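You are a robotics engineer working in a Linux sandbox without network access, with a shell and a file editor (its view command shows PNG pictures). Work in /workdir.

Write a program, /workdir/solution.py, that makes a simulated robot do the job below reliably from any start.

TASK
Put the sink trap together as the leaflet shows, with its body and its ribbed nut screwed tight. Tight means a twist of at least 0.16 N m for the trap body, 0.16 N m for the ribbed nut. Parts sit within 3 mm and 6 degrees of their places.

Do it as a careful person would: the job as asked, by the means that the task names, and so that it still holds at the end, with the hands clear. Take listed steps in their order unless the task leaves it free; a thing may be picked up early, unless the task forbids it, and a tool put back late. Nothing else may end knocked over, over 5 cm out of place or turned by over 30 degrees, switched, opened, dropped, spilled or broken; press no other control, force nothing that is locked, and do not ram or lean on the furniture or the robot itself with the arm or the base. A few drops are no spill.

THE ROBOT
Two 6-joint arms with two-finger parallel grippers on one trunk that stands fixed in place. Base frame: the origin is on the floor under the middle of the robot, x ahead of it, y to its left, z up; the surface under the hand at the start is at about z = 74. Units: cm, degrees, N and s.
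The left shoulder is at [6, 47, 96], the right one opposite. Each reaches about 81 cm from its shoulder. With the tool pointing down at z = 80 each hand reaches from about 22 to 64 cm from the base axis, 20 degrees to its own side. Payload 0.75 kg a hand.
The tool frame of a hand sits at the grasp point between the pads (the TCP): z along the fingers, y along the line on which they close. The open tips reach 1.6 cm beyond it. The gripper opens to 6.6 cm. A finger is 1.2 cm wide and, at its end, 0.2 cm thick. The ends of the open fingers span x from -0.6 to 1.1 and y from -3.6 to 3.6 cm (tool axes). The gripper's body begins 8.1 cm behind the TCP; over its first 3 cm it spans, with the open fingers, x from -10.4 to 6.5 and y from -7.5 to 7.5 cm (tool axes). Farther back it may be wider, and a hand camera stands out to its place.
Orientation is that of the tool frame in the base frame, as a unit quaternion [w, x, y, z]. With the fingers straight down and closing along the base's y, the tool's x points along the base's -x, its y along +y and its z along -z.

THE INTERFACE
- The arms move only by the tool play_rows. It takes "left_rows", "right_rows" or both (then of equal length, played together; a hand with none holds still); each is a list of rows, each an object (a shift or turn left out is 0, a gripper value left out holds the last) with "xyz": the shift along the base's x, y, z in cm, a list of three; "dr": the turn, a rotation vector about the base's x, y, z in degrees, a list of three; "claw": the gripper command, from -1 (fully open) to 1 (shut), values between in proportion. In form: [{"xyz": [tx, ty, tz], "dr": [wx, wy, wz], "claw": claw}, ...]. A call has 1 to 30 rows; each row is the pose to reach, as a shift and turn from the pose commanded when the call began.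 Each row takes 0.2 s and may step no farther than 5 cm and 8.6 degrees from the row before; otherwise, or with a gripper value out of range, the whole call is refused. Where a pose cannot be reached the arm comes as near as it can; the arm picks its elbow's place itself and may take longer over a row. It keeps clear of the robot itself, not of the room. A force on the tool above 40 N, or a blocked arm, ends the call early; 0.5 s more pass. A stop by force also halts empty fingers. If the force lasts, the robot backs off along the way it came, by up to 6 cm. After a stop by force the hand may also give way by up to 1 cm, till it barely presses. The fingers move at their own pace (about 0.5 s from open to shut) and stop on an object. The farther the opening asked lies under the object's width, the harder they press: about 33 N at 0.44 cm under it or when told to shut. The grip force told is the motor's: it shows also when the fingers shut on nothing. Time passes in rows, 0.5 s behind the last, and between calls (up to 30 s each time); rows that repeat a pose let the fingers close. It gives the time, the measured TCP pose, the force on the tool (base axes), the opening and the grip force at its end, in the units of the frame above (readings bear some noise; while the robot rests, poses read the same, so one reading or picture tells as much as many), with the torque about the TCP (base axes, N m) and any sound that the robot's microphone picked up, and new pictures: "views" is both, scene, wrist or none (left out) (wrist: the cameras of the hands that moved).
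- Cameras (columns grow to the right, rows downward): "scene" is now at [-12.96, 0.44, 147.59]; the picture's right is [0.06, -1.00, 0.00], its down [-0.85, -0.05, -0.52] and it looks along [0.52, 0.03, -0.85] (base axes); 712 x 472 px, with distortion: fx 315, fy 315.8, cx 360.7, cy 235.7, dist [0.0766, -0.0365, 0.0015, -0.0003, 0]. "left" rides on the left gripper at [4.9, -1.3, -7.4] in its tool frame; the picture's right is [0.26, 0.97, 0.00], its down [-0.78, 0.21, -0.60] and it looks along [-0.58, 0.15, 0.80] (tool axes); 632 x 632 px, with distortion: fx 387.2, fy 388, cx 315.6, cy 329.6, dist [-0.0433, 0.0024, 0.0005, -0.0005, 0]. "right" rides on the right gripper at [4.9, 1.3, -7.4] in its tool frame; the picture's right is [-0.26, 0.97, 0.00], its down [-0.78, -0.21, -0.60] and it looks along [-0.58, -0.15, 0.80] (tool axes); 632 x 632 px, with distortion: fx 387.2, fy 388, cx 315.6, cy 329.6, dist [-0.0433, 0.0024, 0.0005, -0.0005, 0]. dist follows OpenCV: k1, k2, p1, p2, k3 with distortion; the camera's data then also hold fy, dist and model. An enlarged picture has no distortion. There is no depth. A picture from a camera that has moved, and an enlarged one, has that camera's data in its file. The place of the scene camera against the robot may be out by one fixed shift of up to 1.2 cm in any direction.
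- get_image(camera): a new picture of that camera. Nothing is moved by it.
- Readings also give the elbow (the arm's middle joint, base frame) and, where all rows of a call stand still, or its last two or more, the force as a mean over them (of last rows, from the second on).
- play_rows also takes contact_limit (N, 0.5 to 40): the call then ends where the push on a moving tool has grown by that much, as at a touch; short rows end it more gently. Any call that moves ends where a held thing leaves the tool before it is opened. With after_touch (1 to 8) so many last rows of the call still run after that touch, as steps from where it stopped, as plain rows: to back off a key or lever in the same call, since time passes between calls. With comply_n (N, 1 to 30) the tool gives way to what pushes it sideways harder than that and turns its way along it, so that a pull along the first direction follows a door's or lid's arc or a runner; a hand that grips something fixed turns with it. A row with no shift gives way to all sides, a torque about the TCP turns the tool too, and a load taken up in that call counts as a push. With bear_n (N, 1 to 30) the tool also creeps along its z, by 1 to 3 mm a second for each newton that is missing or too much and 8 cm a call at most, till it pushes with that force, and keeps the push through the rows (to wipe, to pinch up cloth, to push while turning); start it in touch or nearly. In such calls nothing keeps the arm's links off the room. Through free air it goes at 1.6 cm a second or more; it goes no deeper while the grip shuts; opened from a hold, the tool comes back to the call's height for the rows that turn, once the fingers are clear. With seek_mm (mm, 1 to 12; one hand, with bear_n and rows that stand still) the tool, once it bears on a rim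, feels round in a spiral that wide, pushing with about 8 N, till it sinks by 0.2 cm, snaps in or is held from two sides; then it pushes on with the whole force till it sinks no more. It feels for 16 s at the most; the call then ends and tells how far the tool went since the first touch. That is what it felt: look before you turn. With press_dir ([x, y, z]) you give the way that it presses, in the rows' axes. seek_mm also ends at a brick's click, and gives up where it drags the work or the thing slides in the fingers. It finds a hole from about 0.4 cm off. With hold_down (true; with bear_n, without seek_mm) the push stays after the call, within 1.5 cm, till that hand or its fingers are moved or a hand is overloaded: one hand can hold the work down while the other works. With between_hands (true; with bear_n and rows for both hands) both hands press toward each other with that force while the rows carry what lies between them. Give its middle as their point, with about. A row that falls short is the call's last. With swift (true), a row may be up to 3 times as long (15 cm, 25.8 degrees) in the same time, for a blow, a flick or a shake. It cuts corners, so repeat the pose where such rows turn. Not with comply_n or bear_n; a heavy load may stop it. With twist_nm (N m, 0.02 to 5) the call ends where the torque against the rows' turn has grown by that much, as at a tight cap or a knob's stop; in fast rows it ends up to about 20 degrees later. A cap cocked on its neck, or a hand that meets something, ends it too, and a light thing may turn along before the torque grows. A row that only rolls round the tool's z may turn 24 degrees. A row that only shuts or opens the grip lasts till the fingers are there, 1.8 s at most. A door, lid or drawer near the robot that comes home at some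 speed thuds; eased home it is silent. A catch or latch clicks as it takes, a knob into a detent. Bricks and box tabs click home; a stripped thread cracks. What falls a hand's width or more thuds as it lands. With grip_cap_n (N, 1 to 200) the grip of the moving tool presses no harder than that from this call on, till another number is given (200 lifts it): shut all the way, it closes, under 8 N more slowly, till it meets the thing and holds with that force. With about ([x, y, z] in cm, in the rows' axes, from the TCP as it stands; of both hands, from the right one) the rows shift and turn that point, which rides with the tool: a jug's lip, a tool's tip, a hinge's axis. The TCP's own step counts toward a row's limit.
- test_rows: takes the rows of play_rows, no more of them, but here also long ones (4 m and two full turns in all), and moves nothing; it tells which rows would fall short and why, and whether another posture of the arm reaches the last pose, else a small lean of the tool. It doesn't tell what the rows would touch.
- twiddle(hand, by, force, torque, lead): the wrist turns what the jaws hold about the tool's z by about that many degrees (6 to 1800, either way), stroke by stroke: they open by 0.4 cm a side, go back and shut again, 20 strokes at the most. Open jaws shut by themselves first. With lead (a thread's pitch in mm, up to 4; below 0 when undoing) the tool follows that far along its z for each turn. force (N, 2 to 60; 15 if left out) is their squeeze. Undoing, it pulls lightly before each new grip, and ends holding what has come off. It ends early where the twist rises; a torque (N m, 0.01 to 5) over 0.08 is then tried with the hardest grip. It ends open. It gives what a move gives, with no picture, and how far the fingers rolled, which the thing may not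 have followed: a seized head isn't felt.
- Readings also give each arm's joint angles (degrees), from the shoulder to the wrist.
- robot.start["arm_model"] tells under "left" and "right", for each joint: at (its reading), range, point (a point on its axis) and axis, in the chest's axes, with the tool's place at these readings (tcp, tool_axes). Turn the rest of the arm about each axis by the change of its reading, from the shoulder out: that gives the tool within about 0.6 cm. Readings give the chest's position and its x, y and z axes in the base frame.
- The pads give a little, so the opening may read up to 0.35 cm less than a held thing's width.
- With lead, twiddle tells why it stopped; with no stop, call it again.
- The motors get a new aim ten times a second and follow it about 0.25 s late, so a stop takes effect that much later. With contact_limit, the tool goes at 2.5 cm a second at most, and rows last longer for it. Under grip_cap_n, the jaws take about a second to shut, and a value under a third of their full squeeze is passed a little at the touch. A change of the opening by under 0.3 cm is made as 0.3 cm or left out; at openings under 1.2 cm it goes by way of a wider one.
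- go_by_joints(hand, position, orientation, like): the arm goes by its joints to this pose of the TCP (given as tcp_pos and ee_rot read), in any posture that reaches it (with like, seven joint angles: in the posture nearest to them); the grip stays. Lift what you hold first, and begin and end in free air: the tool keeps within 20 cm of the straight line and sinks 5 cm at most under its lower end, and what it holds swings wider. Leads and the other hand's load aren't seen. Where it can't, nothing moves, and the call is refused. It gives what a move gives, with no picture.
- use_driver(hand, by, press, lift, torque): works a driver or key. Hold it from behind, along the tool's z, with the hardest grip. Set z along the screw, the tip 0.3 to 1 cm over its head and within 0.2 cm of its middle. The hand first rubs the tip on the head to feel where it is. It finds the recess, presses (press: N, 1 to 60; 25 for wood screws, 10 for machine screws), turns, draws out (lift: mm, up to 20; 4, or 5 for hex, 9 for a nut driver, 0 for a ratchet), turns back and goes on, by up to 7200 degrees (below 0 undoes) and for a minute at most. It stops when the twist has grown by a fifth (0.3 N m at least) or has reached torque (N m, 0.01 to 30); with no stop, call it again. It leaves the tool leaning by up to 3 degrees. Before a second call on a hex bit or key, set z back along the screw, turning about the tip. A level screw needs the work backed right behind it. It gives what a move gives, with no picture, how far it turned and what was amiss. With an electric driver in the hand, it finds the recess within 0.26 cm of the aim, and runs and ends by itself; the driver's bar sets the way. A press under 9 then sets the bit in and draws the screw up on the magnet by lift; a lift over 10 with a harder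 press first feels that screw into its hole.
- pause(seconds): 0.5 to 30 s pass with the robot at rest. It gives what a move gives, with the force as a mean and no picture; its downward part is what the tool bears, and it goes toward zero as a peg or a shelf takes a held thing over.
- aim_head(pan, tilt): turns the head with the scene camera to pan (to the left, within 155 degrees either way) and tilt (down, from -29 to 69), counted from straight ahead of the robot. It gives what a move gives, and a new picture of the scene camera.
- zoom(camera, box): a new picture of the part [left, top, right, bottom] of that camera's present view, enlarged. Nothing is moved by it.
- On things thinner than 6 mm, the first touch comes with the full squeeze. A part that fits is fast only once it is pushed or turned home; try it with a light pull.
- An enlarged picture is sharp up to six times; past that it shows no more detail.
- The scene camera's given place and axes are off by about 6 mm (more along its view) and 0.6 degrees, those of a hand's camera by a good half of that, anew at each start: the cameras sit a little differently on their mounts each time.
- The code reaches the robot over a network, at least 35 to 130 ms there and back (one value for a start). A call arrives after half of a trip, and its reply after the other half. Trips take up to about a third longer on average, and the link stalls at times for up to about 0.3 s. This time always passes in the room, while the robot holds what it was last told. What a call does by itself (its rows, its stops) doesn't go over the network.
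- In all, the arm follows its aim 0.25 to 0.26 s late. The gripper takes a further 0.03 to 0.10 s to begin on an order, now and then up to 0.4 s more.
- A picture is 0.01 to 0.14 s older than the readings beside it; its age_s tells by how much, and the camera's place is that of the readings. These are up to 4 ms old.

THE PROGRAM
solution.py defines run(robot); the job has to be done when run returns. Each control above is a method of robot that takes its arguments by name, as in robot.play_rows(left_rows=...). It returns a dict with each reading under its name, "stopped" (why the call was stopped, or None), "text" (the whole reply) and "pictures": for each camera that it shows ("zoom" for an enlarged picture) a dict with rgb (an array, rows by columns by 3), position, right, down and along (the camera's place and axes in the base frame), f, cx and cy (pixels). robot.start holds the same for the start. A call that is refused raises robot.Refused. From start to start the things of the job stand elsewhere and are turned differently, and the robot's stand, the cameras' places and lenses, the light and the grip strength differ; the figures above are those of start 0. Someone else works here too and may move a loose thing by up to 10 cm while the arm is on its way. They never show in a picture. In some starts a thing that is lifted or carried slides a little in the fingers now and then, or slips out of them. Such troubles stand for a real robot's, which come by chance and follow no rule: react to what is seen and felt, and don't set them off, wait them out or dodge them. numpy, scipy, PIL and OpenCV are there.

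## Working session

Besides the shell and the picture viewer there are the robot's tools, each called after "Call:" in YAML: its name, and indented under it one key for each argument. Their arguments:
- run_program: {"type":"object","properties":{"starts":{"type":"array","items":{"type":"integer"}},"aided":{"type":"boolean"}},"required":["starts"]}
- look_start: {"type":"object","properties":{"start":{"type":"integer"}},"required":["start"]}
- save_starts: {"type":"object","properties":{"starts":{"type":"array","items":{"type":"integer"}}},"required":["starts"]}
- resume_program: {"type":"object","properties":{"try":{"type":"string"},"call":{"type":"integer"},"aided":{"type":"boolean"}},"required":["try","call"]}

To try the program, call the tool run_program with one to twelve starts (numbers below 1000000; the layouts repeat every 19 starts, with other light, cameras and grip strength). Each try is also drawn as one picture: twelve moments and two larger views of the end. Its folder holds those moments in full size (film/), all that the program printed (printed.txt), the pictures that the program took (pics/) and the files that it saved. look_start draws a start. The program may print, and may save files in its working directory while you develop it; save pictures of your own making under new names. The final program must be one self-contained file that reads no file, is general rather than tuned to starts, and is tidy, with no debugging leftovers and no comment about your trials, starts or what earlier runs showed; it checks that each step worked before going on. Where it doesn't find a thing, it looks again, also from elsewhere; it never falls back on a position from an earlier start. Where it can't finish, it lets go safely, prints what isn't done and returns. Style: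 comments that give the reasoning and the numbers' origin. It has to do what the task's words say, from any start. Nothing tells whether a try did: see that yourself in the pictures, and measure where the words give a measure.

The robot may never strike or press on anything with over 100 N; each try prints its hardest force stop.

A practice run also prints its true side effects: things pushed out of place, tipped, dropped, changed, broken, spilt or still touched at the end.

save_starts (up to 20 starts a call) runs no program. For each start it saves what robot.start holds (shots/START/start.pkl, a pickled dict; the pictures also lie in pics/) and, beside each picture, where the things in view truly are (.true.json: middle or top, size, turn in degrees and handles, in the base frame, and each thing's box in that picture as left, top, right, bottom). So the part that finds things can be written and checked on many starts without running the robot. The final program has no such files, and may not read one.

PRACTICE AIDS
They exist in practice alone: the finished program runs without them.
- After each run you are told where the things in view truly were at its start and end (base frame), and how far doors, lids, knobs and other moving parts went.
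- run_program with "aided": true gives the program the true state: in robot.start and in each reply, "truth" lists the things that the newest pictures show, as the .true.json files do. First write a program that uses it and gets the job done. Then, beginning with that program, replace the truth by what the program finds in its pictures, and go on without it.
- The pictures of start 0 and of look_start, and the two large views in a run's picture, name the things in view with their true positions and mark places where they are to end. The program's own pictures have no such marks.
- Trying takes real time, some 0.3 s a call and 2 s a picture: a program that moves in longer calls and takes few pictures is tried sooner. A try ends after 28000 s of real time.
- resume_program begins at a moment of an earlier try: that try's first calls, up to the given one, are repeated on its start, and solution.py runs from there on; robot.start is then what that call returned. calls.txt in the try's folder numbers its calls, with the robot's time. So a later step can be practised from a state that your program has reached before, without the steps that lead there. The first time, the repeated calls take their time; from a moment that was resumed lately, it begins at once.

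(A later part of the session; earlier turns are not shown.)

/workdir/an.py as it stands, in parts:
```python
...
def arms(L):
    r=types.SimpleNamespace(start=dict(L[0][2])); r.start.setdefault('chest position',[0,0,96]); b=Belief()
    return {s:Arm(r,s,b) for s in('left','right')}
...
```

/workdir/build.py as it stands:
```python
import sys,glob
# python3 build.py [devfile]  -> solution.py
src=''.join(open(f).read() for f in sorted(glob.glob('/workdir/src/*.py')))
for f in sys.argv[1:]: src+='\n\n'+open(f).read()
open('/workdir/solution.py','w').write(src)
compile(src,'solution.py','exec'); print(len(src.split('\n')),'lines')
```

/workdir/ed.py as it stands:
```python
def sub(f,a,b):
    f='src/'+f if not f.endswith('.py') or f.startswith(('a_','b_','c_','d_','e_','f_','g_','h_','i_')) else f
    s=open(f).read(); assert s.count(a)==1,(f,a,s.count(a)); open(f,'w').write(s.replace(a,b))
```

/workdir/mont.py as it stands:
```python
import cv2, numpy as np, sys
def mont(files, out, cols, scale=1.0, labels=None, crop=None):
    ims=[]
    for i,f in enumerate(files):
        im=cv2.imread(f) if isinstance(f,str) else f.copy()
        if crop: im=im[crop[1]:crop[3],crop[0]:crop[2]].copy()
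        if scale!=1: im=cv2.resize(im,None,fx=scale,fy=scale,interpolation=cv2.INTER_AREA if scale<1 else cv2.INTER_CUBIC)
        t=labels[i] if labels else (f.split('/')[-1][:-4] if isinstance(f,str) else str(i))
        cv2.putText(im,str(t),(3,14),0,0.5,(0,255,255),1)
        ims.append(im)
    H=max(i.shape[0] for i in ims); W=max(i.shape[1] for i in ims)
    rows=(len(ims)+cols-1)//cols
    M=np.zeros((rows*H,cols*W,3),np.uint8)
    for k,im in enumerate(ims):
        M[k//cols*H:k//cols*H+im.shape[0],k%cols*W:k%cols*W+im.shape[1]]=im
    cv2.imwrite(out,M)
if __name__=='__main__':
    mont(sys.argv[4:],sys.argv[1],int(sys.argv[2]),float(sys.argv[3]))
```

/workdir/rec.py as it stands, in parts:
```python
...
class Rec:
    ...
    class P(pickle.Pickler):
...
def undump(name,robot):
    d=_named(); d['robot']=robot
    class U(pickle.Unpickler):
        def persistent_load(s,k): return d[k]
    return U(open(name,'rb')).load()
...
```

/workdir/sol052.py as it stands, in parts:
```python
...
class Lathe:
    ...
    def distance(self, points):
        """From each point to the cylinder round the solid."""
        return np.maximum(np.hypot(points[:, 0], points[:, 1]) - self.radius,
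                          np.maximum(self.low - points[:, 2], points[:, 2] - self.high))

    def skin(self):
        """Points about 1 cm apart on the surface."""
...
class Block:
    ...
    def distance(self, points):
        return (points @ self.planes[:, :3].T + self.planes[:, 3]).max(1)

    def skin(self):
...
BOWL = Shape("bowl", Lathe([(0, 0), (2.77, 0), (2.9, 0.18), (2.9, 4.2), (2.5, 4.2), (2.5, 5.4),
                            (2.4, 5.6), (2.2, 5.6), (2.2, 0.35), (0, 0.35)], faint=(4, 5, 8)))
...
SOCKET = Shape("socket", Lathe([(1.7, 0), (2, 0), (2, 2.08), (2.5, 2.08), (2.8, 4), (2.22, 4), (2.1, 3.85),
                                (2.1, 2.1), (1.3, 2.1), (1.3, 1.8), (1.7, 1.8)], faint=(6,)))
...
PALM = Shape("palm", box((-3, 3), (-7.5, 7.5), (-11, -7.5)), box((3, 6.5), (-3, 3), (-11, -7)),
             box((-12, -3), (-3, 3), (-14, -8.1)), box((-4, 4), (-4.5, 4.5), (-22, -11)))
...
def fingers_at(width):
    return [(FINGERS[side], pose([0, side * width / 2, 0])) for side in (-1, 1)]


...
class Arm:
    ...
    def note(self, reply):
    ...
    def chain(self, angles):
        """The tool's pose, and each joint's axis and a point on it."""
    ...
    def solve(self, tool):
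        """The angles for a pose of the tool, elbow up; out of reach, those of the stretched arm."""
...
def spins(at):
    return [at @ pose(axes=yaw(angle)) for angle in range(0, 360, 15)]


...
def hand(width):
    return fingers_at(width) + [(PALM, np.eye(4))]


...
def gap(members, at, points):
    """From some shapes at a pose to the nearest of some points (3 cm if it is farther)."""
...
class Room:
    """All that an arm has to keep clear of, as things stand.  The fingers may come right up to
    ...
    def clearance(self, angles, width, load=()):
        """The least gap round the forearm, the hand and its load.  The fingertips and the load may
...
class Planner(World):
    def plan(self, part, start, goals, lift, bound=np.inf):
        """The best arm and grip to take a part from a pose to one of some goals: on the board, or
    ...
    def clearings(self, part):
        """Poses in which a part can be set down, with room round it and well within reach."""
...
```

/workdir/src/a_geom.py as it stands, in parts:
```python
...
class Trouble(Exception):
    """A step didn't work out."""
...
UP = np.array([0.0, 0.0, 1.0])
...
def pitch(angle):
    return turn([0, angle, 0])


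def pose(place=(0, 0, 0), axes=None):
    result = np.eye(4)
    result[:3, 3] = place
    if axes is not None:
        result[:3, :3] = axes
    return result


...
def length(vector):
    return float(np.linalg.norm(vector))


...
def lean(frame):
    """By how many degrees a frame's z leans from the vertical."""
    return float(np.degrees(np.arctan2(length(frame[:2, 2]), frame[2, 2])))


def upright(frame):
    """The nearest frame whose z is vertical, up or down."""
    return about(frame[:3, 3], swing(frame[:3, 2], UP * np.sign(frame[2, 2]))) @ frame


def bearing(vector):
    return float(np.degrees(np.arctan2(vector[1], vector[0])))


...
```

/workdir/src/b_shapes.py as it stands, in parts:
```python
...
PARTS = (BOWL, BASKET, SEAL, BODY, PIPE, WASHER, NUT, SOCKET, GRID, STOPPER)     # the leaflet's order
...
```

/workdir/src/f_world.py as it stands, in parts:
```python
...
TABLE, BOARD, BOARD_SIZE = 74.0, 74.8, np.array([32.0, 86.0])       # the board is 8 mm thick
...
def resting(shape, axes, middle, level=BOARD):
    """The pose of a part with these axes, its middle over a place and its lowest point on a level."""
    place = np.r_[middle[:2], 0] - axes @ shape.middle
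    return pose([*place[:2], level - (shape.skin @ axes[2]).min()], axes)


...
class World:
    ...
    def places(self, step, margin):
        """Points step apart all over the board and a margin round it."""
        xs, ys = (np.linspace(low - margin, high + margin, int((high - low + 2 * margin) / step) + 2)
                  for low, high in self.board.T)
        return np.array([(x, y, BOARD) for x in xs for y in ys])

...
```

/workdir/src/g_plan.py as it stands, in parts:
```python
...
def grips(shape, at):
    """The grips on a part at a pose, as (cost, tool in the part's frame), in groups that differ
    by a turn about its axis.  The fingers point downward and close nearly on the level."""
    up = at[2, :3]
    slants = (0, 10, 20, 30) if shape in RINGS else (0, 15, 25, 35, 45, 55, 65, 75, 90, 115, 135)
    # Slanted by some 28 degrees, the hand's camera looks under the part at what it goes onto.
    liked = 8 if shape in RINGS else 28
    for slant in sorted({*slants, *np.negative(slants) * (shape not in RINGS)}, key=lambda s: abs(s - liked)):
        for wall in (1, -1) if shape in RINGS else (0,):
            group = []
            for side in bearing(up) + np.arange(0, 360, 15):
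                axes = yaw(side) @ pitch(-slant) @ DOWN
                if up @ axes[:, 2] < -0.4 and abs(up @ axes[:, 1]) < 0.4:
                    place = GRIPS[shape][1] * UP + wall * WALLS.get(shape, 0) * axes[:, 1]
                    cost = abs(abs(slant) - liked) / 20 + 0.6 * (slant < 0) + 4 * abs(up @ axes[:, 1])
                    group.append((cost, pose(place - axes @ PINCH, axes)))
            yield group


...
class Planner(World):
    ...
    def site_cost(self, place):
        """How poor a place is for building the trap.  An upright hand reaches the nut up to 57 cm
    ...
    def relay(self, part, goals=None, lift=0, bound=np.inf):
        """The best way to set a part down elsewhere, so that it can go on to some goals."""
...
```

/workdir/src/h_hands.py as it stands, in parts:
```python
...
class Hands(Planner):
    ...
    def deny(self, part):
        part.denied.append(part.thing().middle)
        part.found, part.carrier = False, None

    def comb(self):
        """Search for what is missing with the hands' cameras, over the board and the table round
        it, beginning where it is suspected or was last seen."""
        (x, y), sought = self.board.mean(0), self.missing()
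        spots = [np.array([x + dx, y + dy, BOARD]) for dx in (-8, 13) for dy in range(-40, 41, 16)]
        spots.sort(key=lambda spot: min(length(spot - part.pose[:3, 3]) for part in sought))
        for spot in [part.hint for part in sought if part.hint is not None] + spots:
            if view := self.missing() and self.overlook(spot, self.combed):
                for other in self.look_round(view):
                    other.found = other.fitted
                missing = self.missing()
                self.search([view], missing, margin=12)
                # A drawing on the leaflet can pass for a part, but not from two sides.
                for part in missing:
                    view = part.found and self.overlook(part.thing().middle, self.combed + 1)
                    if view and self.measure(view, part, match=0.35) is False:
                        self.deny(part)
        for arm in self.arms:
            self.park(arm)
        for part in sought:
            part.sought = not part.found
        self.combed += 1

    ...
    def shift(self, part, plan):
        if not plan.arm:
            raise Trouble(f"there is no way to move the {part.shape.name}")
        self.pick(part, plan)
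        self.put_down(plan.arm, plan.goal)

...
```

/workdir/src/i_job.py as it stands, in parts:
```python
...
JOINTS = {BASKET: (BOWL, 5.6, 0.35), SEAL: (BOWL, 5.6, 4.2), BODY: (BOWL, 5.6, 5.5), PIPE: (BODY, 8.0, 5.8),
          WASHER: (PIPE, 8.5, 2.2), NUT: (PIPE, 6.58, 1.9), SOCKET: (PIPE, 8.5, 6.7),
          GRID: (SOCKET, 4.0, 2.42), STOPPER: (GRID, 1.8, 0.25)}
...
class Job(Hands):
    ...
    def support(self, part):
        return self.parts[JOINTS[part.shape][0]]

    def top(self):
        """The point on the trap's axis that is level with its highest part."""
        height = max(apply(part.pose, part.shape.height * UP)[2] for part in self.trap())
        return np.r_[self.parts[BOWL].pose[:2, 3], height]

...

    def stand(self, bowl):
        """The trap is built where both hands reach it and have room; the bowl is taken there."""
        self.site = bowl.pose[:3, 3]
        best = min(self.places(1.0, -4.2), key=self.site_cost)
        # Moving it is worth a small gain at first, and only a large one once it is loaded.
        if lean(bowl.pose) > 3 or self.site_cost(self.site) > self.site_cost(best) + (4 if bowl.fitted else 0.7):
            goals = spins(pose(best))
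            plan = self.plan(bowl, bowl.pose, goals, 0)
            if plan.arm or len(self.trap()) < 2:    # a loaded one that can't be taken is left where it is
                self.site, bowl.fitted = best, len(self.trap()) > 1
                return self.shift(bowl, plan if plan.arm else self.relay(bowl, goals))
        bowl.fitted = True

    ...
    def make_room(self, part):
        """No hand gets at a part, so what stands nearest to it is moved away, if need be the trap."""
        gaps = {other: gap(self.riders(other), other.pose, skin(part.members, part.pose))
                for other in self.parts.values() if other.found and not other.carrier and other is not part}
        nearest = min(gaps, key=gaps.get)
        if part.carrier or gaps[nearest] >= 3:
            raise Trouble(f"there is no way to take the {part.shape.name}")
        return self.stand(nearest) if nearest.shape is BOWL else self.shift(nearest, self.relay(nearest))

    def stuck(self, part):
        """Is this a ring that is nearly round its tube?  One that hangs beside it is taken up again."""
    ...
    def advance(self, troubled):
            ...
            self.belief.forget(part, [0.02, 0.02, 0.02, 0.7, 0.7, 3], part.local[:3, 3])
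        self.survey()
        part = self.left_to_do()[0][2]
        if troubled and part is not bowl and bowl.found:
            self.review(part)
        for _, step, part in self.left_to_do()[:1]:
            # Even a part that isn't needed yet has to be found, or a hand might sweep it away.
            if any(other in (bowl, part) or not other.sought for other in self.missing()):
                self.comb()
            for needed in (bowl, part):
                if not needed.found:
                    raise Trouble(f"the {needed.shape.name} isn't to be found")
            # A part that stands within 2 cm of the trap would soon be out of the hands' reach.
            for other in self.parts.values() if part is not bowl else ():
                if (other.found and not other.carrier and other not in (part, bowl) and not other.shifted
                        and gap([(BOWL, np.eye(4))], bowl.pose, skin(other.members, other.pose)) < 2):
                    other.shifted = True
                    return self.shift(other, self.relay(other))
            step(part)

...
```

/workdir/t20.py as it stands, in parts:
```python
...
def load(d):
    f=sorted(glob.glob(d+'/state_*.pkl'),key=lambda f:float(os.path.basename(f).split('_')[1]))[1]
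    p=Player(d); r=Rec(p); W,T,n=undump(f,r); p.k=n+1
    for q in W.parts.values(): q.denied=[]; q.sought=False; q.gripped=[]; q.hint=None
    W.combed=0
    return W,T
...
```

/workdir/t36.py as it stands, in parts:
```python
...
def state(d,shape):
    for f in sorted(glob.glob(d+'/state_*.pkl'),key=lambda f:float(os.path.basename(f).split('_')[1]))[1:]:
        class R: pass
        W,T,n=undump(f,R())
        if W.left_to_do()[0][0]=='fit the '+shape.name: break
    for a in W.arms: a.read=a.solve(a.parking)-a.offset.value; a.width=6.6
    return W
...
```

```bash
cd /workdir && sed -n 1,187p src/b_shapes.py | sed -n 95,187p; cat > t41.py <<'E'
from t36 import *
ds=sorted(glob.glob('runs/050*'))
for k in (6,7):
    shape=PARTS[k]; W=state(ds[3],shape); part=W.parts[shape]
    part.local=resting(shape,pitch(180),np.array([42,15,BOARD]))
    support,(_,entry,rest)=W.support(part),JOINTS[shape]
    goals=spins(upright(support.pose)@pose((rest)*UP)); lift=W.top()[2]+2-goals[0][2,3]
    for cost,stops in list(W.clearings(part))[:8]:
        a=W.plan(part,part.pose,stops,0); b=W.plan(part,stops[0],goals,lift); c=W.plan(part,stops[0],spins(resting(shape,np.eye(3),stops[0][:3,3])),0)
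        print(shape.name,'lean %.0f'%lean(stops[0]),stops[0][:3,3],'first %.1f second %.1f stand up %.1f'%(a.cost,b.cost,c.cost))
E
OMP_NUM_THREADS=1 timeout 550 python3 t41.py
```

```text
    def edges(self, eye, step):
        points, tangents = [np.zeros((0, 3))], [np.zeros((0, 3))]
        for first, second in self.lines:
            a, b = self.corners[first], self.corners[second]
            count = int(length(b - a) / step) + 1
            points.append(a + (np.arange(count)[:, None] + 0.5) / count * (b - a))
            tangents.append(np.tile(unit(b - a), (count, 1)))
        points = np.concatenate(points)
        return points, np.concatenate(tangents), np.ones(len(points))

    def hides(self, eye, points):
        """Clip each line of sight by the faces, taken 0.1 mm farther in: does a piece remain?"""
        here = points @ self.planes[:, :3].T + self.planes[:, 3] + 0.01
        there = self.planes[:, :3] @ eye + self.planes[:, 3] + 0.01
        with np.errstate(all="ignore"):
            crossing = here / (here - there)
        enters = np.where(here > 0, np.where(there < here, crossing, np.inf), 0).max(1)
        leaves = np.where((there > 0) & (here <= 0), crossing, 1).min(1)
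        return enters < leaves

    def distance(self, points):
        return (points @ self.planes[:, :3].T + self.planes[:, 3]).max(1)

    def skin(self):
        points = []
        for a, b, c in self.corners[self.hull.simplices]:
            count = int(max(length(b - a), length(c - a), length(c - b)) / 1.5) + 1
            points += [a + (i * (b - a) + j * (c - a)) / count
                       for i in range(count + 1) for j in range(count + 1 - i)]
        points = np.array(points)
        kept = np.unique(np.round(points / 1.2), axis=0, return_index=True)[1]
        return np.r_[self.corners, points[kept]]


def box(xs, ys, zs):
    return Block([(x, y, z) for x in xs for y in ys for z in zs])


class Shape:
    def __init__(self, name, *solids):
        self.name, self.solids = name, solids
        self.radius, self.height = solids[0].radius, solids[0].high
        self.middle = np.array([0, 0, self.height / 2])
        self.skin = np.concatenate([apply(solid.frame, solid.skin()) for solid in solids])
        self.centre = (self.skin.min(0) + self.skin.max(0)) / 2        # of the ball round it
        self.size = np.linalg.norm(self.skin - self.centre, axis=1).max()


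# The sections were measured by fitting them to enlarged pictures of each part.
OUTLET_HEIGHT, OUTLET_REACH = 3.2, 5.8
BOWL = Shape("bowl", Lathe([(0, 0), (2.77, 0), (2.9, 0.18), (2.9, 4.2), (2.5, 4.2), (2.5, 5.4),
                            (2.4, 5.6), (2.2, 5.6), (2.2, 0.35), (0, 0.35)], faint=(4, 5, 8)))
BASKET = Shape("basket", Lathe([(0, 0), (1.88, 0), (2.1, 4.3), (1.9, 4.3), (1.7, 0.25), (0.5, 0.25),
                                (0.5, 6.7), (0.36, 6.8), (0, 6.8)], faint=(4, 5)))
SEAL = Shape("seal", Lathe([(2.63, 0), (2.84, 0), (2.9, 0.07), (2.9, 0.32), (2.84, 0.4), (2.63, 0.4),
                            (2.56, 0.32), (2.56, 0.07)], faint=range(8)))
BODY = Shape("body", Lathe([(2.66, 0), (2.95, 0), (2.95, 5.2), (2.6, 5.8), (1.97, 5.8), (1.97, 7.94),
                            (1.92, 8), (1.65, 8), (1.65, 5.25), (2.66, 5.25)], faint=(5, 8, 9)),
             Lathe([(1.54, 2.7), (1.7, 2.7), (1.7, 4.8), (1.85, 4.8), (1.85, OUTLET_REACH),
                    (1.54, OUTLET_REACH)], pose([0, 0, OUTLET_HEIGHT], pitch(90)), faint=(0, 1, 2)))
PIPE = Shape("pipe", Lathe([(1.3, 0), (1.6, 0), (1.6, 8.5), (1.3, 8.5)]))
WASHER = Shape("washer", Lathe([(1.72, 0), (1.9, 0), (1.95, 0.08), (1.95, 0.5), (1.9, 0.6), (1.72, 0.6),
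                                (1.64, 0.5), (1.64, 0.08)], faint=range(8)))
NUT = Shape("nut", Lathe([(2.1, 0), (2.46, 0), (2.46, 2.2), (1.66, 2.2), (1.66, 1.92), (2.1, 1.92)]))
SOCKET = Shape("socket", Lathe([(1.7, 0), (2, 0), (2, 2.08), (2.5, 2.08), (2.8, 4), (2.22, 4), (2.1, 3.85),
                                (2.1, 2.1), (1.3, 2.1), (1.3, 1.8), (1.7, 1.8)], faint=(6,)))
GRID = Shape("grid", Lathe([(0, 0), (1.9, 0), (2, 0.3), (2, 1.58), (3, 1.58), (2.9, 1.8), (1.9, 1.8),
                            (1.77, 1.62), (1.77, 0.25), (0, 0.25)], faint=(7,)))
STOPPER = Shape("stopper", Lathe([(0, 0), (1.55, 0), (1.7, 0.8), (1.6, 1), (0.45, 1), (0.45, 1.9),
                                  (0.9, 2.18), (0.9, 3.1), (0.6, 3.3), (0, 3.3)], faint=(2, 4)))
PARTS = (BOWL, BASKET, SEAL, BODY, PIPE, WASHER, NUT, SOCKET, GRID, STOPPER)     # the leaflet's order
RINGS = (SEAL, WASHER)


def finger(side):
    """A finger in the tool frame with the hand shut, as fitted to the hand cameras' pictures."""
    blade = [(0.9, 0, 1.45), (-0.07, 0, 1.45), (0.9, 0.2, 1.45), (-0.07, 0.2, 1.45),
             (-2.37, 0.63, -5), (2.22, 0.63, -5), (2.22, 2.95, -5), (-2.37, 2.95, -5)]
    knuckle = [(x, y, z) for y in (0.63, 3.3) for x, z in
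               ((1.8, -3.9), (2.85, -5), (2.8, -5.8), (2.2, -8.1), (-2.4, -8.1), (-2.4, -5))]
    return Shape("finger", Block(np.multiply(blade, [1, side, 1]), lines=((0, 1), (1, 4), (2, 6))),
                 Block(np.multiply(knuckle, [1, side, 1])))


FINGERS = {side: finger(side) for side in (-1, 1)}
# The rail, the camera in use, the housing opposite it, and the motor up to the wrist.
PALM = Shape("palm", box((-3, 3), (-7.5, 7.5), (-11, -7.5)), box((3, 6.5), (-3, 3), (-11, -7)),
             box((-12, -3), (-3, 3), (-14, -8.1)), box((-4, 4), (-4.5, 4.5), (-22, -11)))
WIDEST = 6.6


def fingers_at(width):
    return [(FINGERS[side], pose([0, side * width / 2, 0])) for side in (-1, 1)]
nut lean 0 [43.5  23.81 74.8 ] first inf second 0.7 stand up 2.5
nut lean 90 [44.44 23.24 77.26] first inf second 5.8 stand up 12.8
nut lean 90 [43.66 22.73 77.26] first inf second 5.1 stand up 6.7
nut lean 90 [44.54 24.16 77.26] first inf second 5.1 stand up 6.7
nut lean 0 [ 43.5  -24.66  74.8 ] first inf second 0.7 stand up 2.5
nut lean 90 [ 44.45 -24.1   77.26] first inf second 6.0 stand up 12.4
nut lean 90 [ 44.54 -25.02  77.26] first inf second 5.1 stand up 6.7
nut lean 90 [ 43.68 -23.58  77.26] first inf second 5.2 stand up 7.1
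socket lean 0 [49.63 40.04 74.8 ] first inf second 0.5 stand up 2.3
socket lean 79 [51.57 39.73 76.86] first inf second 4.6 stand up 6.9
socket lean 79 [50.64 38.36 76.86] first inf second 3.4 stand up 5.3
socket lean 79 [51.12 41.33 76.86] first inf second 3.4 stand up 5.4
socket lean 0 [ 44.73 -26.22  74.8 ] first inf second 0.5 stand up 2.3
socket lean 79 [ 46.46 -25.3   76.86] first inf second 4.6 stand up 6.8
socket lean 79 [ 46.55 -26.95  76.86] first inf second 3.7 stand up 5.3
socket lean 79 [ 45.13 -24.3   76.86] first inf second 4.0 stand up 5.4
```

```bash
cd /workdir && grep -n "sought" src/*.py && python3 - <<'E'
from ed import sub
sub('src/g_plan.py','75, 90, 115, 135)','75, 90, 115, 135, 145)')
sub('src/i_job.py','''    def stand(self, bowl):
        """The trap is built where both hands reach it and have room; the bowl is taken there."""
        self.site = bowl.pose[:3, 3]
        best = min(self.places(1.0, -4.2), key=self.site_cost)
        # Moving it is worth a small gain at first, and only a large one once it is loaded.
        if lean(bowl.pose) > 3 or self.site_cost(self.site) > self.site_cost(best) + (4 if bowl.fitted else 0.7):
''','''    def stand(self, bowl, away=0.0):
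        """The trap is built where both hands reach it and have room; the bowl is taken there.  If it
        is in the way, that has to be so far from where it stands."""
        self.site = bowl.pose[:3, 3]
        best = min((place for place in self.places(1.0, -4.2) if length(place - self.site) >= away), key=self.site_cost)
        # Else moving it is worth a small gain at first, and only a large one once it is loaded.
        gain = self.site_cost(self.site) - self.site_cost(best)
        if away or lean(bowl.pose) > 3 or gain > (4 if bowl.fitted else 0.7):
''')
sub('src/i_job.py','''        if part.carrier or gaps[nearest] >= 3:
            raise Trouble(f"there is no way to take the {part.shape.name}")
        return self.stand(nearest) if nearest.shape is BOWL else self.shift(nearest, self.relay(nearest))
''','''        if part.carrier or gaps[nearest] >= 3:
            self.deny(part)     # what is out of reach may be no part, but its drawing on the leaflet
            raise Trouble(f"there is no way to take the {part.shape.name}")
        return self.stand(nearest, away=9) if nearest.shape is BOWL else self.shift(nearest, self.relay(nearest))
''')
sub('src/i_job.py','''                self.comb()
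            for needed in (bowl, part):
''','''                self.comb()
            if part.sought == 2 and not part.found and bowl.found:
                return self.stand(bowl, away=9)     # it may lean on the trap, and will then fall flat
            for needed in (bowl, part):
''')
sub('src/h_hands.py','part.sought = not part.found','part.sought = 0 if part.found else part.sought + 1')
E
sed -n 55,102p src/d_belief.py; OMP_NUM_THREADS=1 timeout 550 python3 t40.py
```

```text
src/d_belief.py:96:        self.sought = False         # whether the hands' cameras have searched for it in vain
src/h_hands.py:169:        (x, y), sought = self.board.mean(0), self.missing()
src/h_hands.py:171:        spots.sort(key=lambda spot: min(length(spot - part.pose[:3, 3]) for part in sought))
src/h_hands.py:172:        for spot in [part.hint for part in sought if part.hint is not None] + spots:
src/h_hands.py:185:        for part in sought:
src/h_hands.py:186:            part.sought = not part.found
src/i_job.py:442:            if any(other in (bowl, part) or not other.sought for other in self.missing()):
    """A pose in the base frame or, with a carrier, in that arm's tool frame.  Its six numbers
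    are a shift along these axes and a turn about the pivot."""

    def __init__(self, local, pivot=(0, 0, 0), carrier=None):
        self.local, self.pivot, self.carrier = local, pivot, carrier

    @property
    def pose(self):
        return self.carrier.pose @ self.local if self.carrier else self.local

    def nudge(self, change):
        self.local = about(apply(self.local, self.pivot), change[3:], change[:3]) @ self.local

    def slope(self, point, size):
        """How a point that rides on this frame shifts and turns with each number of the belief."""
        result = self.carrier.slope(point, size) if self.carrier else np.zeros((6, size))
        axes = self.carrier.pose[:3, :3] if self.carrier else np.eye(3)
        lever = point - apply(self.pose, self.pivot)
        result[:, self.slot] = np.block([[axes, np.radians(np.cross(axes.T, lever)).T],
                                         [np.zeros((3, 3)), axes]])
        return result


class Camera(Frame):
    """The pose that comes with a picture is only the first guess: its error changes with the
    wrist's roll, while the joint angles and a learnt mount give the pose to 0.2 mm."""

    def __init__(self, name, picture, carrier=None):
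        self.name, self.wide = name, View(picture)
        super().__init__(inverse(carrier.pose) @ self.wide.pose if carrier else self.wide.pose, carrier=carrier)


class Part(Frame):
    def __init__(self, shape, members=None, carrier=None):
        super().__init__(np.eye(4), shape.middle, carrier)
        self.shape, self.members = shape, members or [(shape, np.eye(4))]
        self.found = False          # whether its pose is known at all
        self.finder = None          # the camera that found it
        self.hint = None            # where a fit was too poor to go by, but worth a close look
        self.denied = []            # places at which a close look didn't bear it out
        self.gripped = []           # the tool's axes in the tries to take it
        self.sought = False         # whether the hands' cameras have searched for it in vain
        self.shifted = False        # whether it has been moved out of the way
        self.fitted = False         # whether it is in its place in the trap
        self.tight = 0.0            # the twist with which it is screwed down

    def thing(self):
        return Thing(self.members, self.pose)
t12 bowl     at [39. -3.] plan inf relay 16.5 left slant 145 goal lean 90 q [ -0.  56.  70. -29. 101. 151.] 6s
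t68 bowl     at [38. 24.] plan inf relay 15.8 left slant 145 goal lean 90 q [ -40.   45.   99.   16.   94. -134.] 5s
t87 bowl     at [28.  3.] plan inf relay 16.3 right slant 145 goal lean 90 q [ 25.  58.  67. -36. 100. 163.] 7s
t50 bowl     at [ 45. -22.] plan inf relay 19.0 right slant 145 goal lean 90 q [  13.   47.   91.   27.   92. -158.] 5s
t83 bowl     at [49.  3.] plan inf relay 26.9 left slant 135 goal lean 90 q [-17.  58.  60. -34.  95. 158.] 6s
t26 bowl     at [45. 20.] plan inf relay 25.2 left slant 135 goal lean 90 q [ -22.   55.   66.   26.   96. -148.] 4s
t78 nut      at [ 36. -37.] plan inf relay 15.2 right slant 145 goal lean 90 q [  39.   55.   74.   83.   35. -110.] 4s
t91 nut      at [ 50. -38.] plan inf relay 16.1 right slant 145 goal lean 90 q [ -10.   61.   62.   36.  102. -161.] 3s
t64 nut      at [33. 25.] plan inf relay 14.9 left slant 145 goal lean 90 q [ -35.   61.   62.   36.  102. -161.] 3s
t85 nut      at [ 40. -33.] plan inf relay 15.0 right slant 145 goal lean 90 q [ 36.  58.  68.  76.  46. -92.] 4s
t30 nut      at [ 31. -33.] plan inf relay 15.4 right slant 145 goal lean 90 q [ 36.  60.  63. -36. 101. 162.] 3s
t80 nut      at [38. 21.] plan inf relay 15.6 left slant 145 goal lean 90 q [-10.  61.  62. -36. 102. 161.] 3s
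t80 socket   at [42. 26.] plan inf relay inf 5s
t12 socket   at [54. 29.] plan inf relay 21.5 left slant 145 goal lean 79 q [ -47.   56.   79. -115.   35.  135.] 4s
t68 socket   at [46. -0.] plan inf relay 20.5 right slant 145 goal lean 79 q [  39.   54.   83.  111.   41. -137.] 4s
t87 socket   at [42. 11.] plan inf relay 21.9 left slant 145 goal lean 79 q [ -44.   55.   82. -114.   37.  137.] 5s
t50 socket   at [41. 24.] plan inf relay 20.6 left slant 145 goal lean 79 q [ -47.   56.   79. -115.   35.  136.] 5s
t83 socket   at [30. 10.] plan inf relay 22.6 left slant 145 goal lean 79 q [ -50.   63.   65. -104.   33.  122.] 7s
t83 grid     at [ 43. -24.] plan inf relay inf 1s
t26 grid     at [36. 28.] plan inf relay inf 1s
t78 grid     at [ 55. -13.] plan inf relay inf 1s
t91 grid     at [44. -8.] plan inf relay inf 1s
t64 grid     at [46. 13.] plan inf relay inf 1s
t85 grid     at [ 31. -27.] plan inf relay inf 1s
```

```bash
cd /workdir && python3 - <<'E'
from ed import sub
sub('src/d_belief.py',"self.sought = False         # whether the hands' cameras have searched for it in vain","self.sought = 0             # how often the hands' cameras have searched for it in vain")
E
python3 build.py rec.py
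```

```text
2347 lines
```

Call:
resume_program:
  try: "055_start202"
  call: 692
  aided: true

```text
start 202: the program ran to its end; ended at 2812 s after 361 calls; force stops 1, the hardest at 40 N; side effects: none; picture: runs/069_start202/film.png
truly, at the start (base frame, cm): dirt basket middle [57.5, 32.8, 78.2], turned 48.0 degrees; trap seal middle [34.5, 16.5, 75.8], turned -90.0 degrees; inlet pipe middle [54.4, 11.7, 79.0], turned 135.0 degrees; pipe washer middle [34.5, -13.5, 75.9], turned -90.0 degrees; waste socket middle [48.8, -8.8, 76.8], turned 100.0 degrees; waste grid middle [43.2, -40.6, 75.7], turned -14.0 degrees; waste stopper middle [35.7, -20.7, 76.4], turned 91.0 degrees; trap body middle [45.4, 23.2, 77.4], turned 86.0 degrees; ribbed nut middle [48.0, -31.0, 75.9], turned 5.0 degrees; trap bowl middle [47.0, 1.5, 77.6], turned -90.0 degrees; prep board middle [43.0, 1.5, 74.8], turned -90.0 degrees
truly, at the end (base frame, cm): inlet pipe middle [29.2, -2.4, 89.4], turned 1.0 degrees; waste socket middle [44.6, 5.0, 76.8], turned 166.0 degrees; waste grid middle [43.2, -40.6, 75.7], turned -14.0 degrees; waste stopper middle [35.7, -20.7, 76.4], turned 91.0 degrees; trap body middle [29.6, -1.0, 83.4], turned 77.0 degrees; ribbed nut middle [29.2, -2.4, 87.3], turned 155.0 degrees
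To fit the socket: there is no way to take the socket.
To fit the socket: there is no way to take the socket.
To fit the socket: the left arm was stopped (stopped in row 16 (left hand): the force on the tool passed its limit at 40 N (the readings are from after the stop); the commanded pose is now the measured one).
To fit the socket: there is no way to take the socket.
To fit the socket: the socket isn't to be found.
To fit the socket: there is no clear way for the arm.
To fit the socket: the socket isn't to be found.
To fit the socket: the socket isn't to be found.
left: ['fit the socket'] twists [0.35, 0.38] calls 1053 t 2811.6 real 1278
```

```bash
cd /workdir; grep -v "^     m" runs/069_start202/out.txt | grep -v "search .* \*\*socket" | cut -c1-260 | head -70
```

```text
== fit the socket  t 1412.0 n 693 (call 1)
  search 697 sock[44.51  5.33] l180
  TROUBLE 697 there is no way to take the socket
== fit the socket (again)  t 1422.8 n 700 (call 8)
  search 704 sock[44.51  5.33] l180
  TROUBLE 713 there is no way to take the socket
== fit the socket (again)  t 1460.8 n 716 (call 24)
  inspect 728 socket True False [0.08 1.21 7.52] lean 6.4 sock[44.6, 5.0] t180 z74.8 pipe[29.5, -2.4] t0 z85.2
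  pick bowl left cost 11.5 slant 65 q [-44.  56.  78. -73.  71. 130.] -> [-35.  55.  81. -77.  67. 131.] [37.6  2.  74.8] bowl[29.5, -2.4] t0 z74.8?
  !! 775 play_rows stopped in row 16 (left hand): the force on the tool passed its limit at 40 N (the readings are from after the stop); the commanded pose is now the measured one
  TROUBLE 776 the left arm was stopped (stopped in row 16 (left hand): the force on the tool passed its limit at 40 N (the readings are from after the stop); the commanded pose is now the measured one)
== stand the bowl (again)  t 1714.4 n 781 (call 89)
== fit the socket  t 1727.5 n 788 (call 96)
  search 815 sock[44.12  5.29] l180
  TROUBLE 819 there is no way to take the socket
== fit the socket (again)  t 1874.2 n 822 (call 130)
  inspect 834 socket False False [0.02 0.09 6.7 ] lean 0.0 sock[44.6, 5.0] t180 z74.8 pipe[29.2, -2.4] t0 z85.2
  search 839 sock[ 70.5  -12.82] l78
  TROUBLE 878 the socket isn't to be found
== fit the socket (again)  t 2112.8 n 881 (call 189)
  inspect 893 socket True False [0.11 1.25 7.46] lean 6.2 sock[44.6, 5.0] t180 z74.8 pipe[29.2, -2.4] t0 z85.2
  pick bowl right cost 12.0 slant 65 q [  41.   58.   74.   64.   82. -133.] -> [  38.   55.   79.   81.   62. -129.] [37.6   1.01 74.8 ] bowl[29.2, -2.4] t0 z74.8?
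  TROUBLE 939 there is no clear way for the arm
== stand the bowl (again)  t 2370.7 n 944 (call 252)
== fit the socket  t 2383.7 n 951 (call 259)
  TROUBLE 994 the socket isn't to be found
== fit the socket (again)  t 2579.8 n 997 (call 305)
  inspect 1009 socket False False [0.   0.   6.66] lean 0.0 sock[44.6, 5.0] t180 z74.8 pipe[29.2, -2.4] t0 z85.2
  TROUBLE 1051 the socket isn't to be found
```

```bash
cd /workdir && grep -n -A12 "pick bowl left" runs/069_start202/out.txt | cut -c1-200; sed -n 76,90p runs/069_start202/calls.txt | cut -c1-200; ls runs/069_start202/film | head -20; cat > t42.py <<'E'
from t20 import *
class R: pass
d='runs/069_start202'
fs=sorted(glob.glob(d+'/state_*.pkl'),key=lambda f:float(os.path.basename(f).split('_')[1]))
W,T,n=undump(fs[0],R()); part=W.parts[SOCKET]; shape=SOCKET
for a in W.arms: a.read=a.solve(a.parking)-a.offset.value; a.width=6.6
part.found=True; part.local=resting(shape,pitch(180),np.array([44.5,5.3,BOARD]))
support,(_,entry,rest)=W.support(part),JOINTS[shape]
goals=spins(upright(support.pose)@pose((rest)*UP)); lift=W.top()[2]+2-goals[0][2,3]
print([a.offset.value for a in W.arms])
for cost,stops in list(W.clearings(part)):
    if lean(stops[0])<5: continue
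    a=W.plan(part,part.pose,stops,0); b=W.plan(part,stops[0],goals,lift)
    print(shape.name,'lean %.0f bear %.0f'%(lean(stops[0]),bearing(stops[0][:3,2])),stops[0][:3,3],'first %.1f second %.1f'%(a.cost,b.cost))
E
OMP_NUM_THREADS=1 python3 t42.py
```

```text
92:  pick bowl left cost 11.5 slant 65 q [-44.  56.  78. -73.  71. 130.] -> [-35.  55.  81. -77.  67. 131.] [37.6  2.  74.8] bowl[29.5, -2.4] t0 z74.8?
93-     m 774 left bowl + 0.84/19 [ 0.03 -0.01  0.  ] rot 0.2 lean 0.3 [29.3  -2.05 74.91]
94-  !! 775 play_rows stopped in row 16 (left hand): the force on the tool passed its limit at 40 N (the readings are from after the stop); the commanded pose is now the measured one
95-  TROUBLE 776 the left arm was stopped (stopped in row 16 (left hand): the force on the tool passed its limit at 40 N (the readings are from after the stop); the commanded pose is now the measured 
96-== stand the bowl (again)  t 1714.4 n 781 (call 89)
97-     m 787 scene bowl + 0.79/14 [-0.24 -0.06 -0.  ] rot 0.0 lean 0.3 [29.06 -2.11 74.9 ]
98-     m 787 scene grid + 0.74/50 [ 0.  0. -0.] rot 0.0 lean 0.7 [ 43.32 -40.49  74.75]
99-     m 787 scene stopper + 0.84/34 [0. 0. 0.] rot 0.0 lean 0.1 [ 35.64 -20.52  74.83]
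100-  search 787 **socket
101-== fit the socket  t 1727.5 n 788 (call 96)
102-     m 792 scene bowl + 0.82/12 [-0.02 -0.01 -0.  ] rot 0.0 lean 0.3 [29.05 -2.12 74.9 ]
103-     m 792 scene grid + 0.73/50 [-0.   -0.01 -0.  ] rot 0.0 lean 0.7 [ 43.32 -40.5   74.75]
104-     m 792 scene stopper + 0.84/34 [-0. -0.  0.] rot 0.0 lean 0.1 [ 35.64 -20.52  74.83]
76 136.9 s play_rows
77 141.9 s play_rows
78 142.0 s zoom
79 144.7 s play_rows
80 144.8 s zoom
81 146.3 s play_rows
82 147.7 s play_rows
83 149.0 s play_rows
84 150.4 s play_rows
85 151.7 s play_rows
86 153.1 s play_rows
87 154.7 s play_rows
88 154.7 s zoom
89 161.6 s play_rows
90 162.4 s play_rows
00_0s.png
01_79s.png
02_131s.png
03_268s.png
04_414s.png
05_645s.png
06_899s.png
07_1111s.png
08_1381s.png
09_1923s.png
10_2377s.png
11_2812s.png
[array([-1.43,  1.04, -1.14,  5.44,  1.46, -6.98]), array([ 1.97,  0.45, -0.56, -3.57,  0.14,  0.91])]
socket lean 79 bear 171 [51.57 39.73 76.86] first inf second 4.6
socket lean 79 bear 121 [50.64 38.36 76.86] first inf second 3.4
socket lean 79 bear -139 [51.12 41.33 76.86] first inf second 3.4
socket lean 79 bear -152 [ 46.46 -25.3   76.86] first inf second 4.5
socket lean 79 bear 158 [ 46.55 -26.95  76.86] first inf second 3.7
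socket lean 79 bear -102 [ 45.13 -24.3   76.86] first inf second 4.1
socket lean 79 bear 128 [43.49 -0.77 76.86] first inf second 4.0
socket lean 79 bear 78 [41.87 -1.15 76.86] first 18.8 second 2.7
socket lean 79 bear 178 [44.24  0.71 76.86] first inf second 6.4
socket lean 79 bear 161 [49.03 32.03 76.86] first inf second 4.6
socket lean 79 bear 111 [47.88 30.84 76.86] first inf second 3.5
socket lean 79 bear -149 [48.87 33.68 76.86] first inf second 3.5
socket lean 79 bear -160 [ 51.48 -30.46  76.86] first inf second 4.5
socket lean 79 bear 150 [ 51.33 -32.11  76.86] first inf second 3.9
socket lean 79 bear -110 [ 50.31 -29.29  76.86] first inf second 3.6
socket lean 79 bear 129 [41.06  4.16 76.86] first inf second 3.9
socket lean 79 bear 79 [39.46  3.75 76.86] first inf second 2.9
socket lean 79 bear 179 [41.78  5.66 76.86] first inf second 5.7
```

View /workdir/runs/069_start202/film.png

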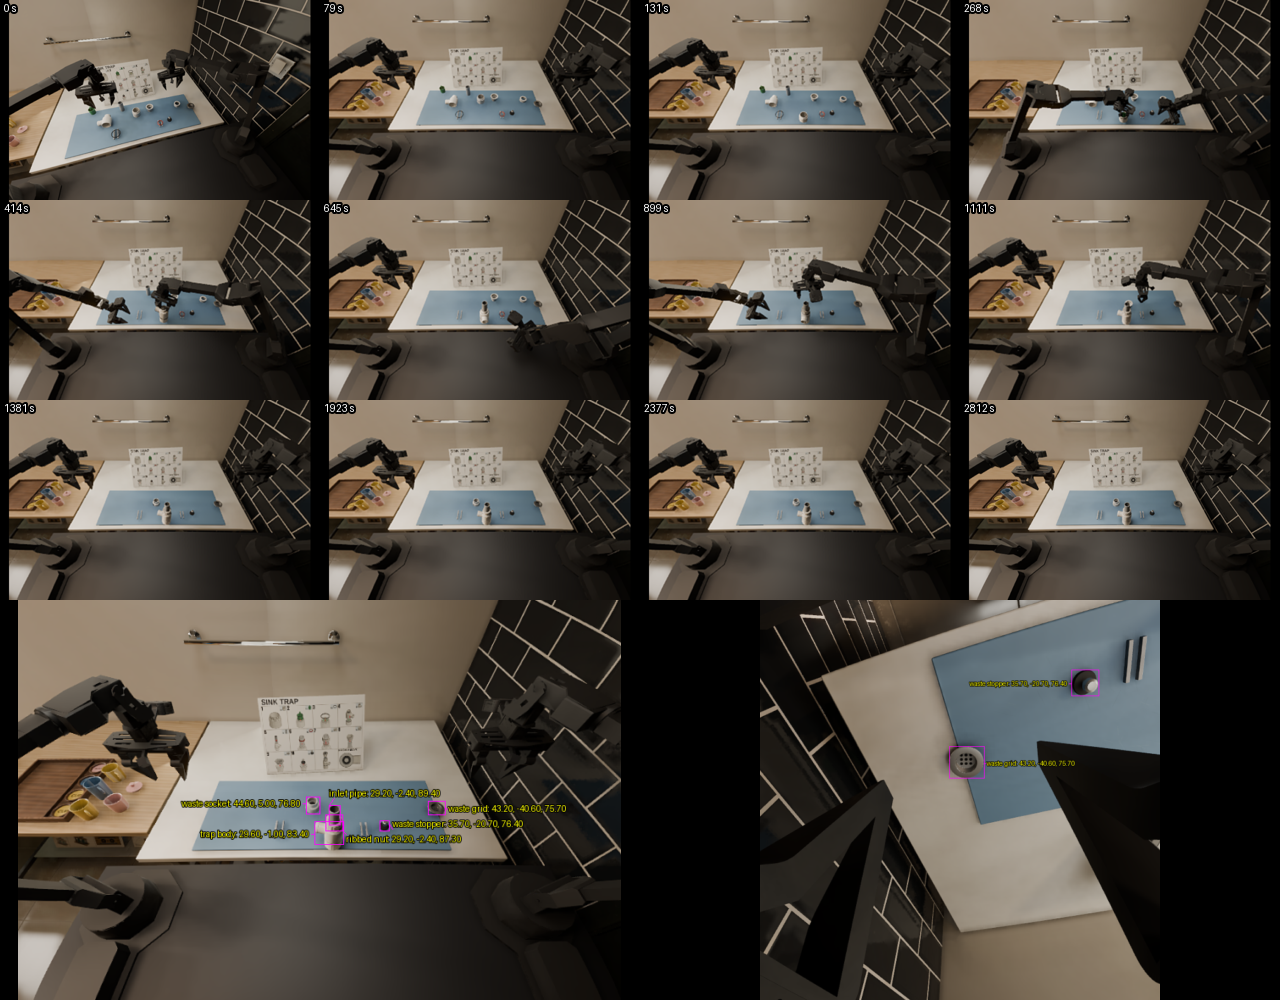

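```bash
cd /workdir && cat > t43.py <<'E'
from t20 import *
class R: pass
d='runs/069_start202'
log=pickle.load(open(d+'/log.pkl','rb'))
for i in range(78,87):
    n,k,c=log[i]
    print(i,n,len(k.get('left_rows',[])),k.get('left_rows',[{}])[-1].get('xyz'),c.get('left_tcp_pos'),c.get('left_force'),c.get('left_torque'),c.get('left_joint angles'),c.get('left_gripper_width'),c.get('stopped'))
fs=sorted(glob.glob(d+'/state_*.pkl'),key=lambda f:float(os.path.basename(f).split('_')[1]))
W,T,n=undump(fs[3],R()); a=W.arms[0]; W.arms[1].note(log[83][2])
for i in (81,83):
    a.note(log[i][2]); P=a.pose; palm=skin([(PALM,np.eye(4))],P); f=skin(fingers_at(a.width),P)
    room=Room(W,a)
    print(a.angles,P[:3,3],P[:3,:3],'palm low',palm[palm[:,2].argmin()],'finger low',f[f[:,2].argmin()],'clear',room.clearance(a.angles,a.width),'gap',gap(hand(a.width),P,room.points),'elbow,wrist',a.chain(a.angles)[2][2:4], [p.distance(palm).min() for p in room.furniture])
print([np.round(r['xyz'],1).tolist() for r in log[83][1]['left_rows']])
E
OMP_NUM_THREADS=1 python3 t43.py; cat pm.py; python3 pm.py 069_start202 80-83
```

```text
78 play_rows 16 [-22.99132653824671, -6.490657087419393, 11.513254593656995] [29.75, 37.04, 107.0] [2.4, -1.0, 2.8] [0.12, 0.2, -0.04] [18.5, -20.5, 0.0, 109.2, 5.5, 89.5, 12.4] 5.38 None
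79 play_rows 3 None [29.77, 37.02, 106.99] [1.5, -0.9, 2.0] [0.13, 0.17, -0.07] [18.5, -20.6, 0.0, 109.2, 5.6, 89.4, 12.4] 6.58 None
80 play_rows 30 [5.526983163180759, -28.621221769875483, -14.355102878546973] [35.08, 8.73, 92.56] [-7.2, 5.7, 1.8] [0.07, 0.05, -0.22] [32.8, 31.2, 0.0, 88.2, 57.0, 78.0, -99.0] 6.58 None
81 play_rows 18 [0.13849925594746537, -6.898406353804946, -7.357933313001027] [35.22, 1.79, 85.1] [-7.2, 7.8, 2.9] [0.03, 0.12, -0.21] [37.1, 48.1, 0.0, 80.9, 73.9, 73.9, -134.7] 6.6 None
82 zoom 0 None None None None None None None
83 play_rows 20 [-3.5151991355425736, -3.7100056721840655, -0.6353123729349051] [32.51, -2.74, 91.7] [0.0, 1.9, 1.5] [-0.03, 0.16, -0.15] [42.5, 42.6, 0.0, 80.5, 80.4, 72.4, -129.3] 6.6 stopped in row 16 (left hand): the force on the tool passed its limit at 40 N (the readings are from after the stop); the commanded pose is now the measured one
84 go_by_joints 0 None [32.51, -2.76, 91.82] [-2.3, 2.9, 1.2] [0.13, -0.08, 0.1] [42.5, 42.6, 0.0, 80.5, 80.6, 72.6, -129.1] 6.58 None
85 go_by_joints 0 None [32.53, -2.77, 91.85] [-2.9, 3.4, 0.0] [0.03, -0.02, 0.16] [42.5, 42.6, 0.0, 80.5, 80.6, 72.6, -129.1] 6.58 None
86 play_rows 3 None [32.54, -2.76, 91.86] [-3.6, 2.9, 0.2] [0.0, -0.02, 0.12] [42.5, 42.6, 0.0, 80.4, 80.6, 72.6, -129.1] 6.58 None
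[-38.22  49.69  79.55 -68.5   75.38 127.76] [33.67  2.32 83.23] [[ 0.29  0.76 -0.58]
 [ 0.32 -0.65 -0.69]
 [-0.9   0.01 -0.43]] palm low [37.34 11.18 80.37] finger low [30.43  3.88 81.74] clear 1.713511023236409 gap 1.713511023236409 elbow,wrist [[ 26.99  30.46 110.88]
 [ 45.24  16.08  91.9 ]] [np.float64(15.364764830652199), np.float64(58.65417830386495), np.float64(13.934762505617964), np.float64(21.268527633728155), np.float64(38.65417830386495)]
[-43.62  44.19  79.15 -74.99  73.88 122.41] [30.96 -2.39 89.68] [[ 0.25  0.78 -0.57]
 [ 0.26 -0.62 -0.74]
 [-0.93  0.04 -0.36]] palm low [34.25  6.33 86.03] finger low [27.62 -1.04 88.19] clear -0.12165367068302335 gap -0.12165367068302335 elbow,wrist [[ 24.22  29.62 113.37]
 [ 42.37  12.34  96.88]] [np.float64(20.03844964170935), np.float64(54.684697586886195), np.float64(11.40070006762484), np.float64(22.575042876067968), np.float64(34.684697586886195)]
[[0.6, -0.2, 4.2], [0.7, -0.3, 6.5], [0.8, -0.4, 8.7], [0.8, -0.4, 11.0], [0.8, -0.3, 13.2], [0.0, -0.9, 13.9], [-1.6, -2.1, 16.2], [-2.9, -3.5, 14.0], [-3.5, -4.0, 13.0], [-3.3, -4.0, 10.4], [-3.3, -4.0, 7.7], [-3.5, -3.8, 4.9], [-3.7, -3.6, 2.2], [-4.1, -3.2, -0.5], [-3.9, -3.4, 0.5], [-3.7, -3.5, -0.5], [-3.6, -3.6, -0.6], [-3.5, -3.7, -0.6], [-3.5, -3.7, -0.6], [-3.5, -3.7, -0.6]]
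# pm.py RUN a b [cols scale] : montage of the pictures of calls a..b
import sys,glob,pickle,os
from mont import mont
d=sorted(glob.glob('runs/*'+sys.argv[1]))[-1]
log=pickle.load(open(d+'/log.pkl','rb'))
fs=sorted(glob.glob(d+'/pics/*.png'),key=lambda f:int(os.path.basename(f).split('_')[0]))
fs=[f for f in fs if not os.path.basename(f).startswith('000_')]
calls=[i for i,(n,k,c) in enumerate(log) if i and c['pictures']]
fs=fs[-len(calls):]
off=int(os.environ.get('OFF',0))
want=[]
for a in sys.argv[2].split(','):
    lo,hi=(a.split('-')*2)[:2]; want+=list(range(int(lo),int(hi)+1))
sel=[(i+off,f) for i,f in zip(calls,fs) if i+off in want]
print(len(calls),len(fs),[(i,os.path.basename(f)) for i,f in sel])
mont([f for _,f in sel],'v/m.png',int(sys.argv[3]) if len(sys.argv)>3 else 4,float(sys.argv[4]) if len(sys.argv)>4 else 0.55,labels=[i for i,_ in sel])
140 140 [(82, '836_zoom.png')]
```

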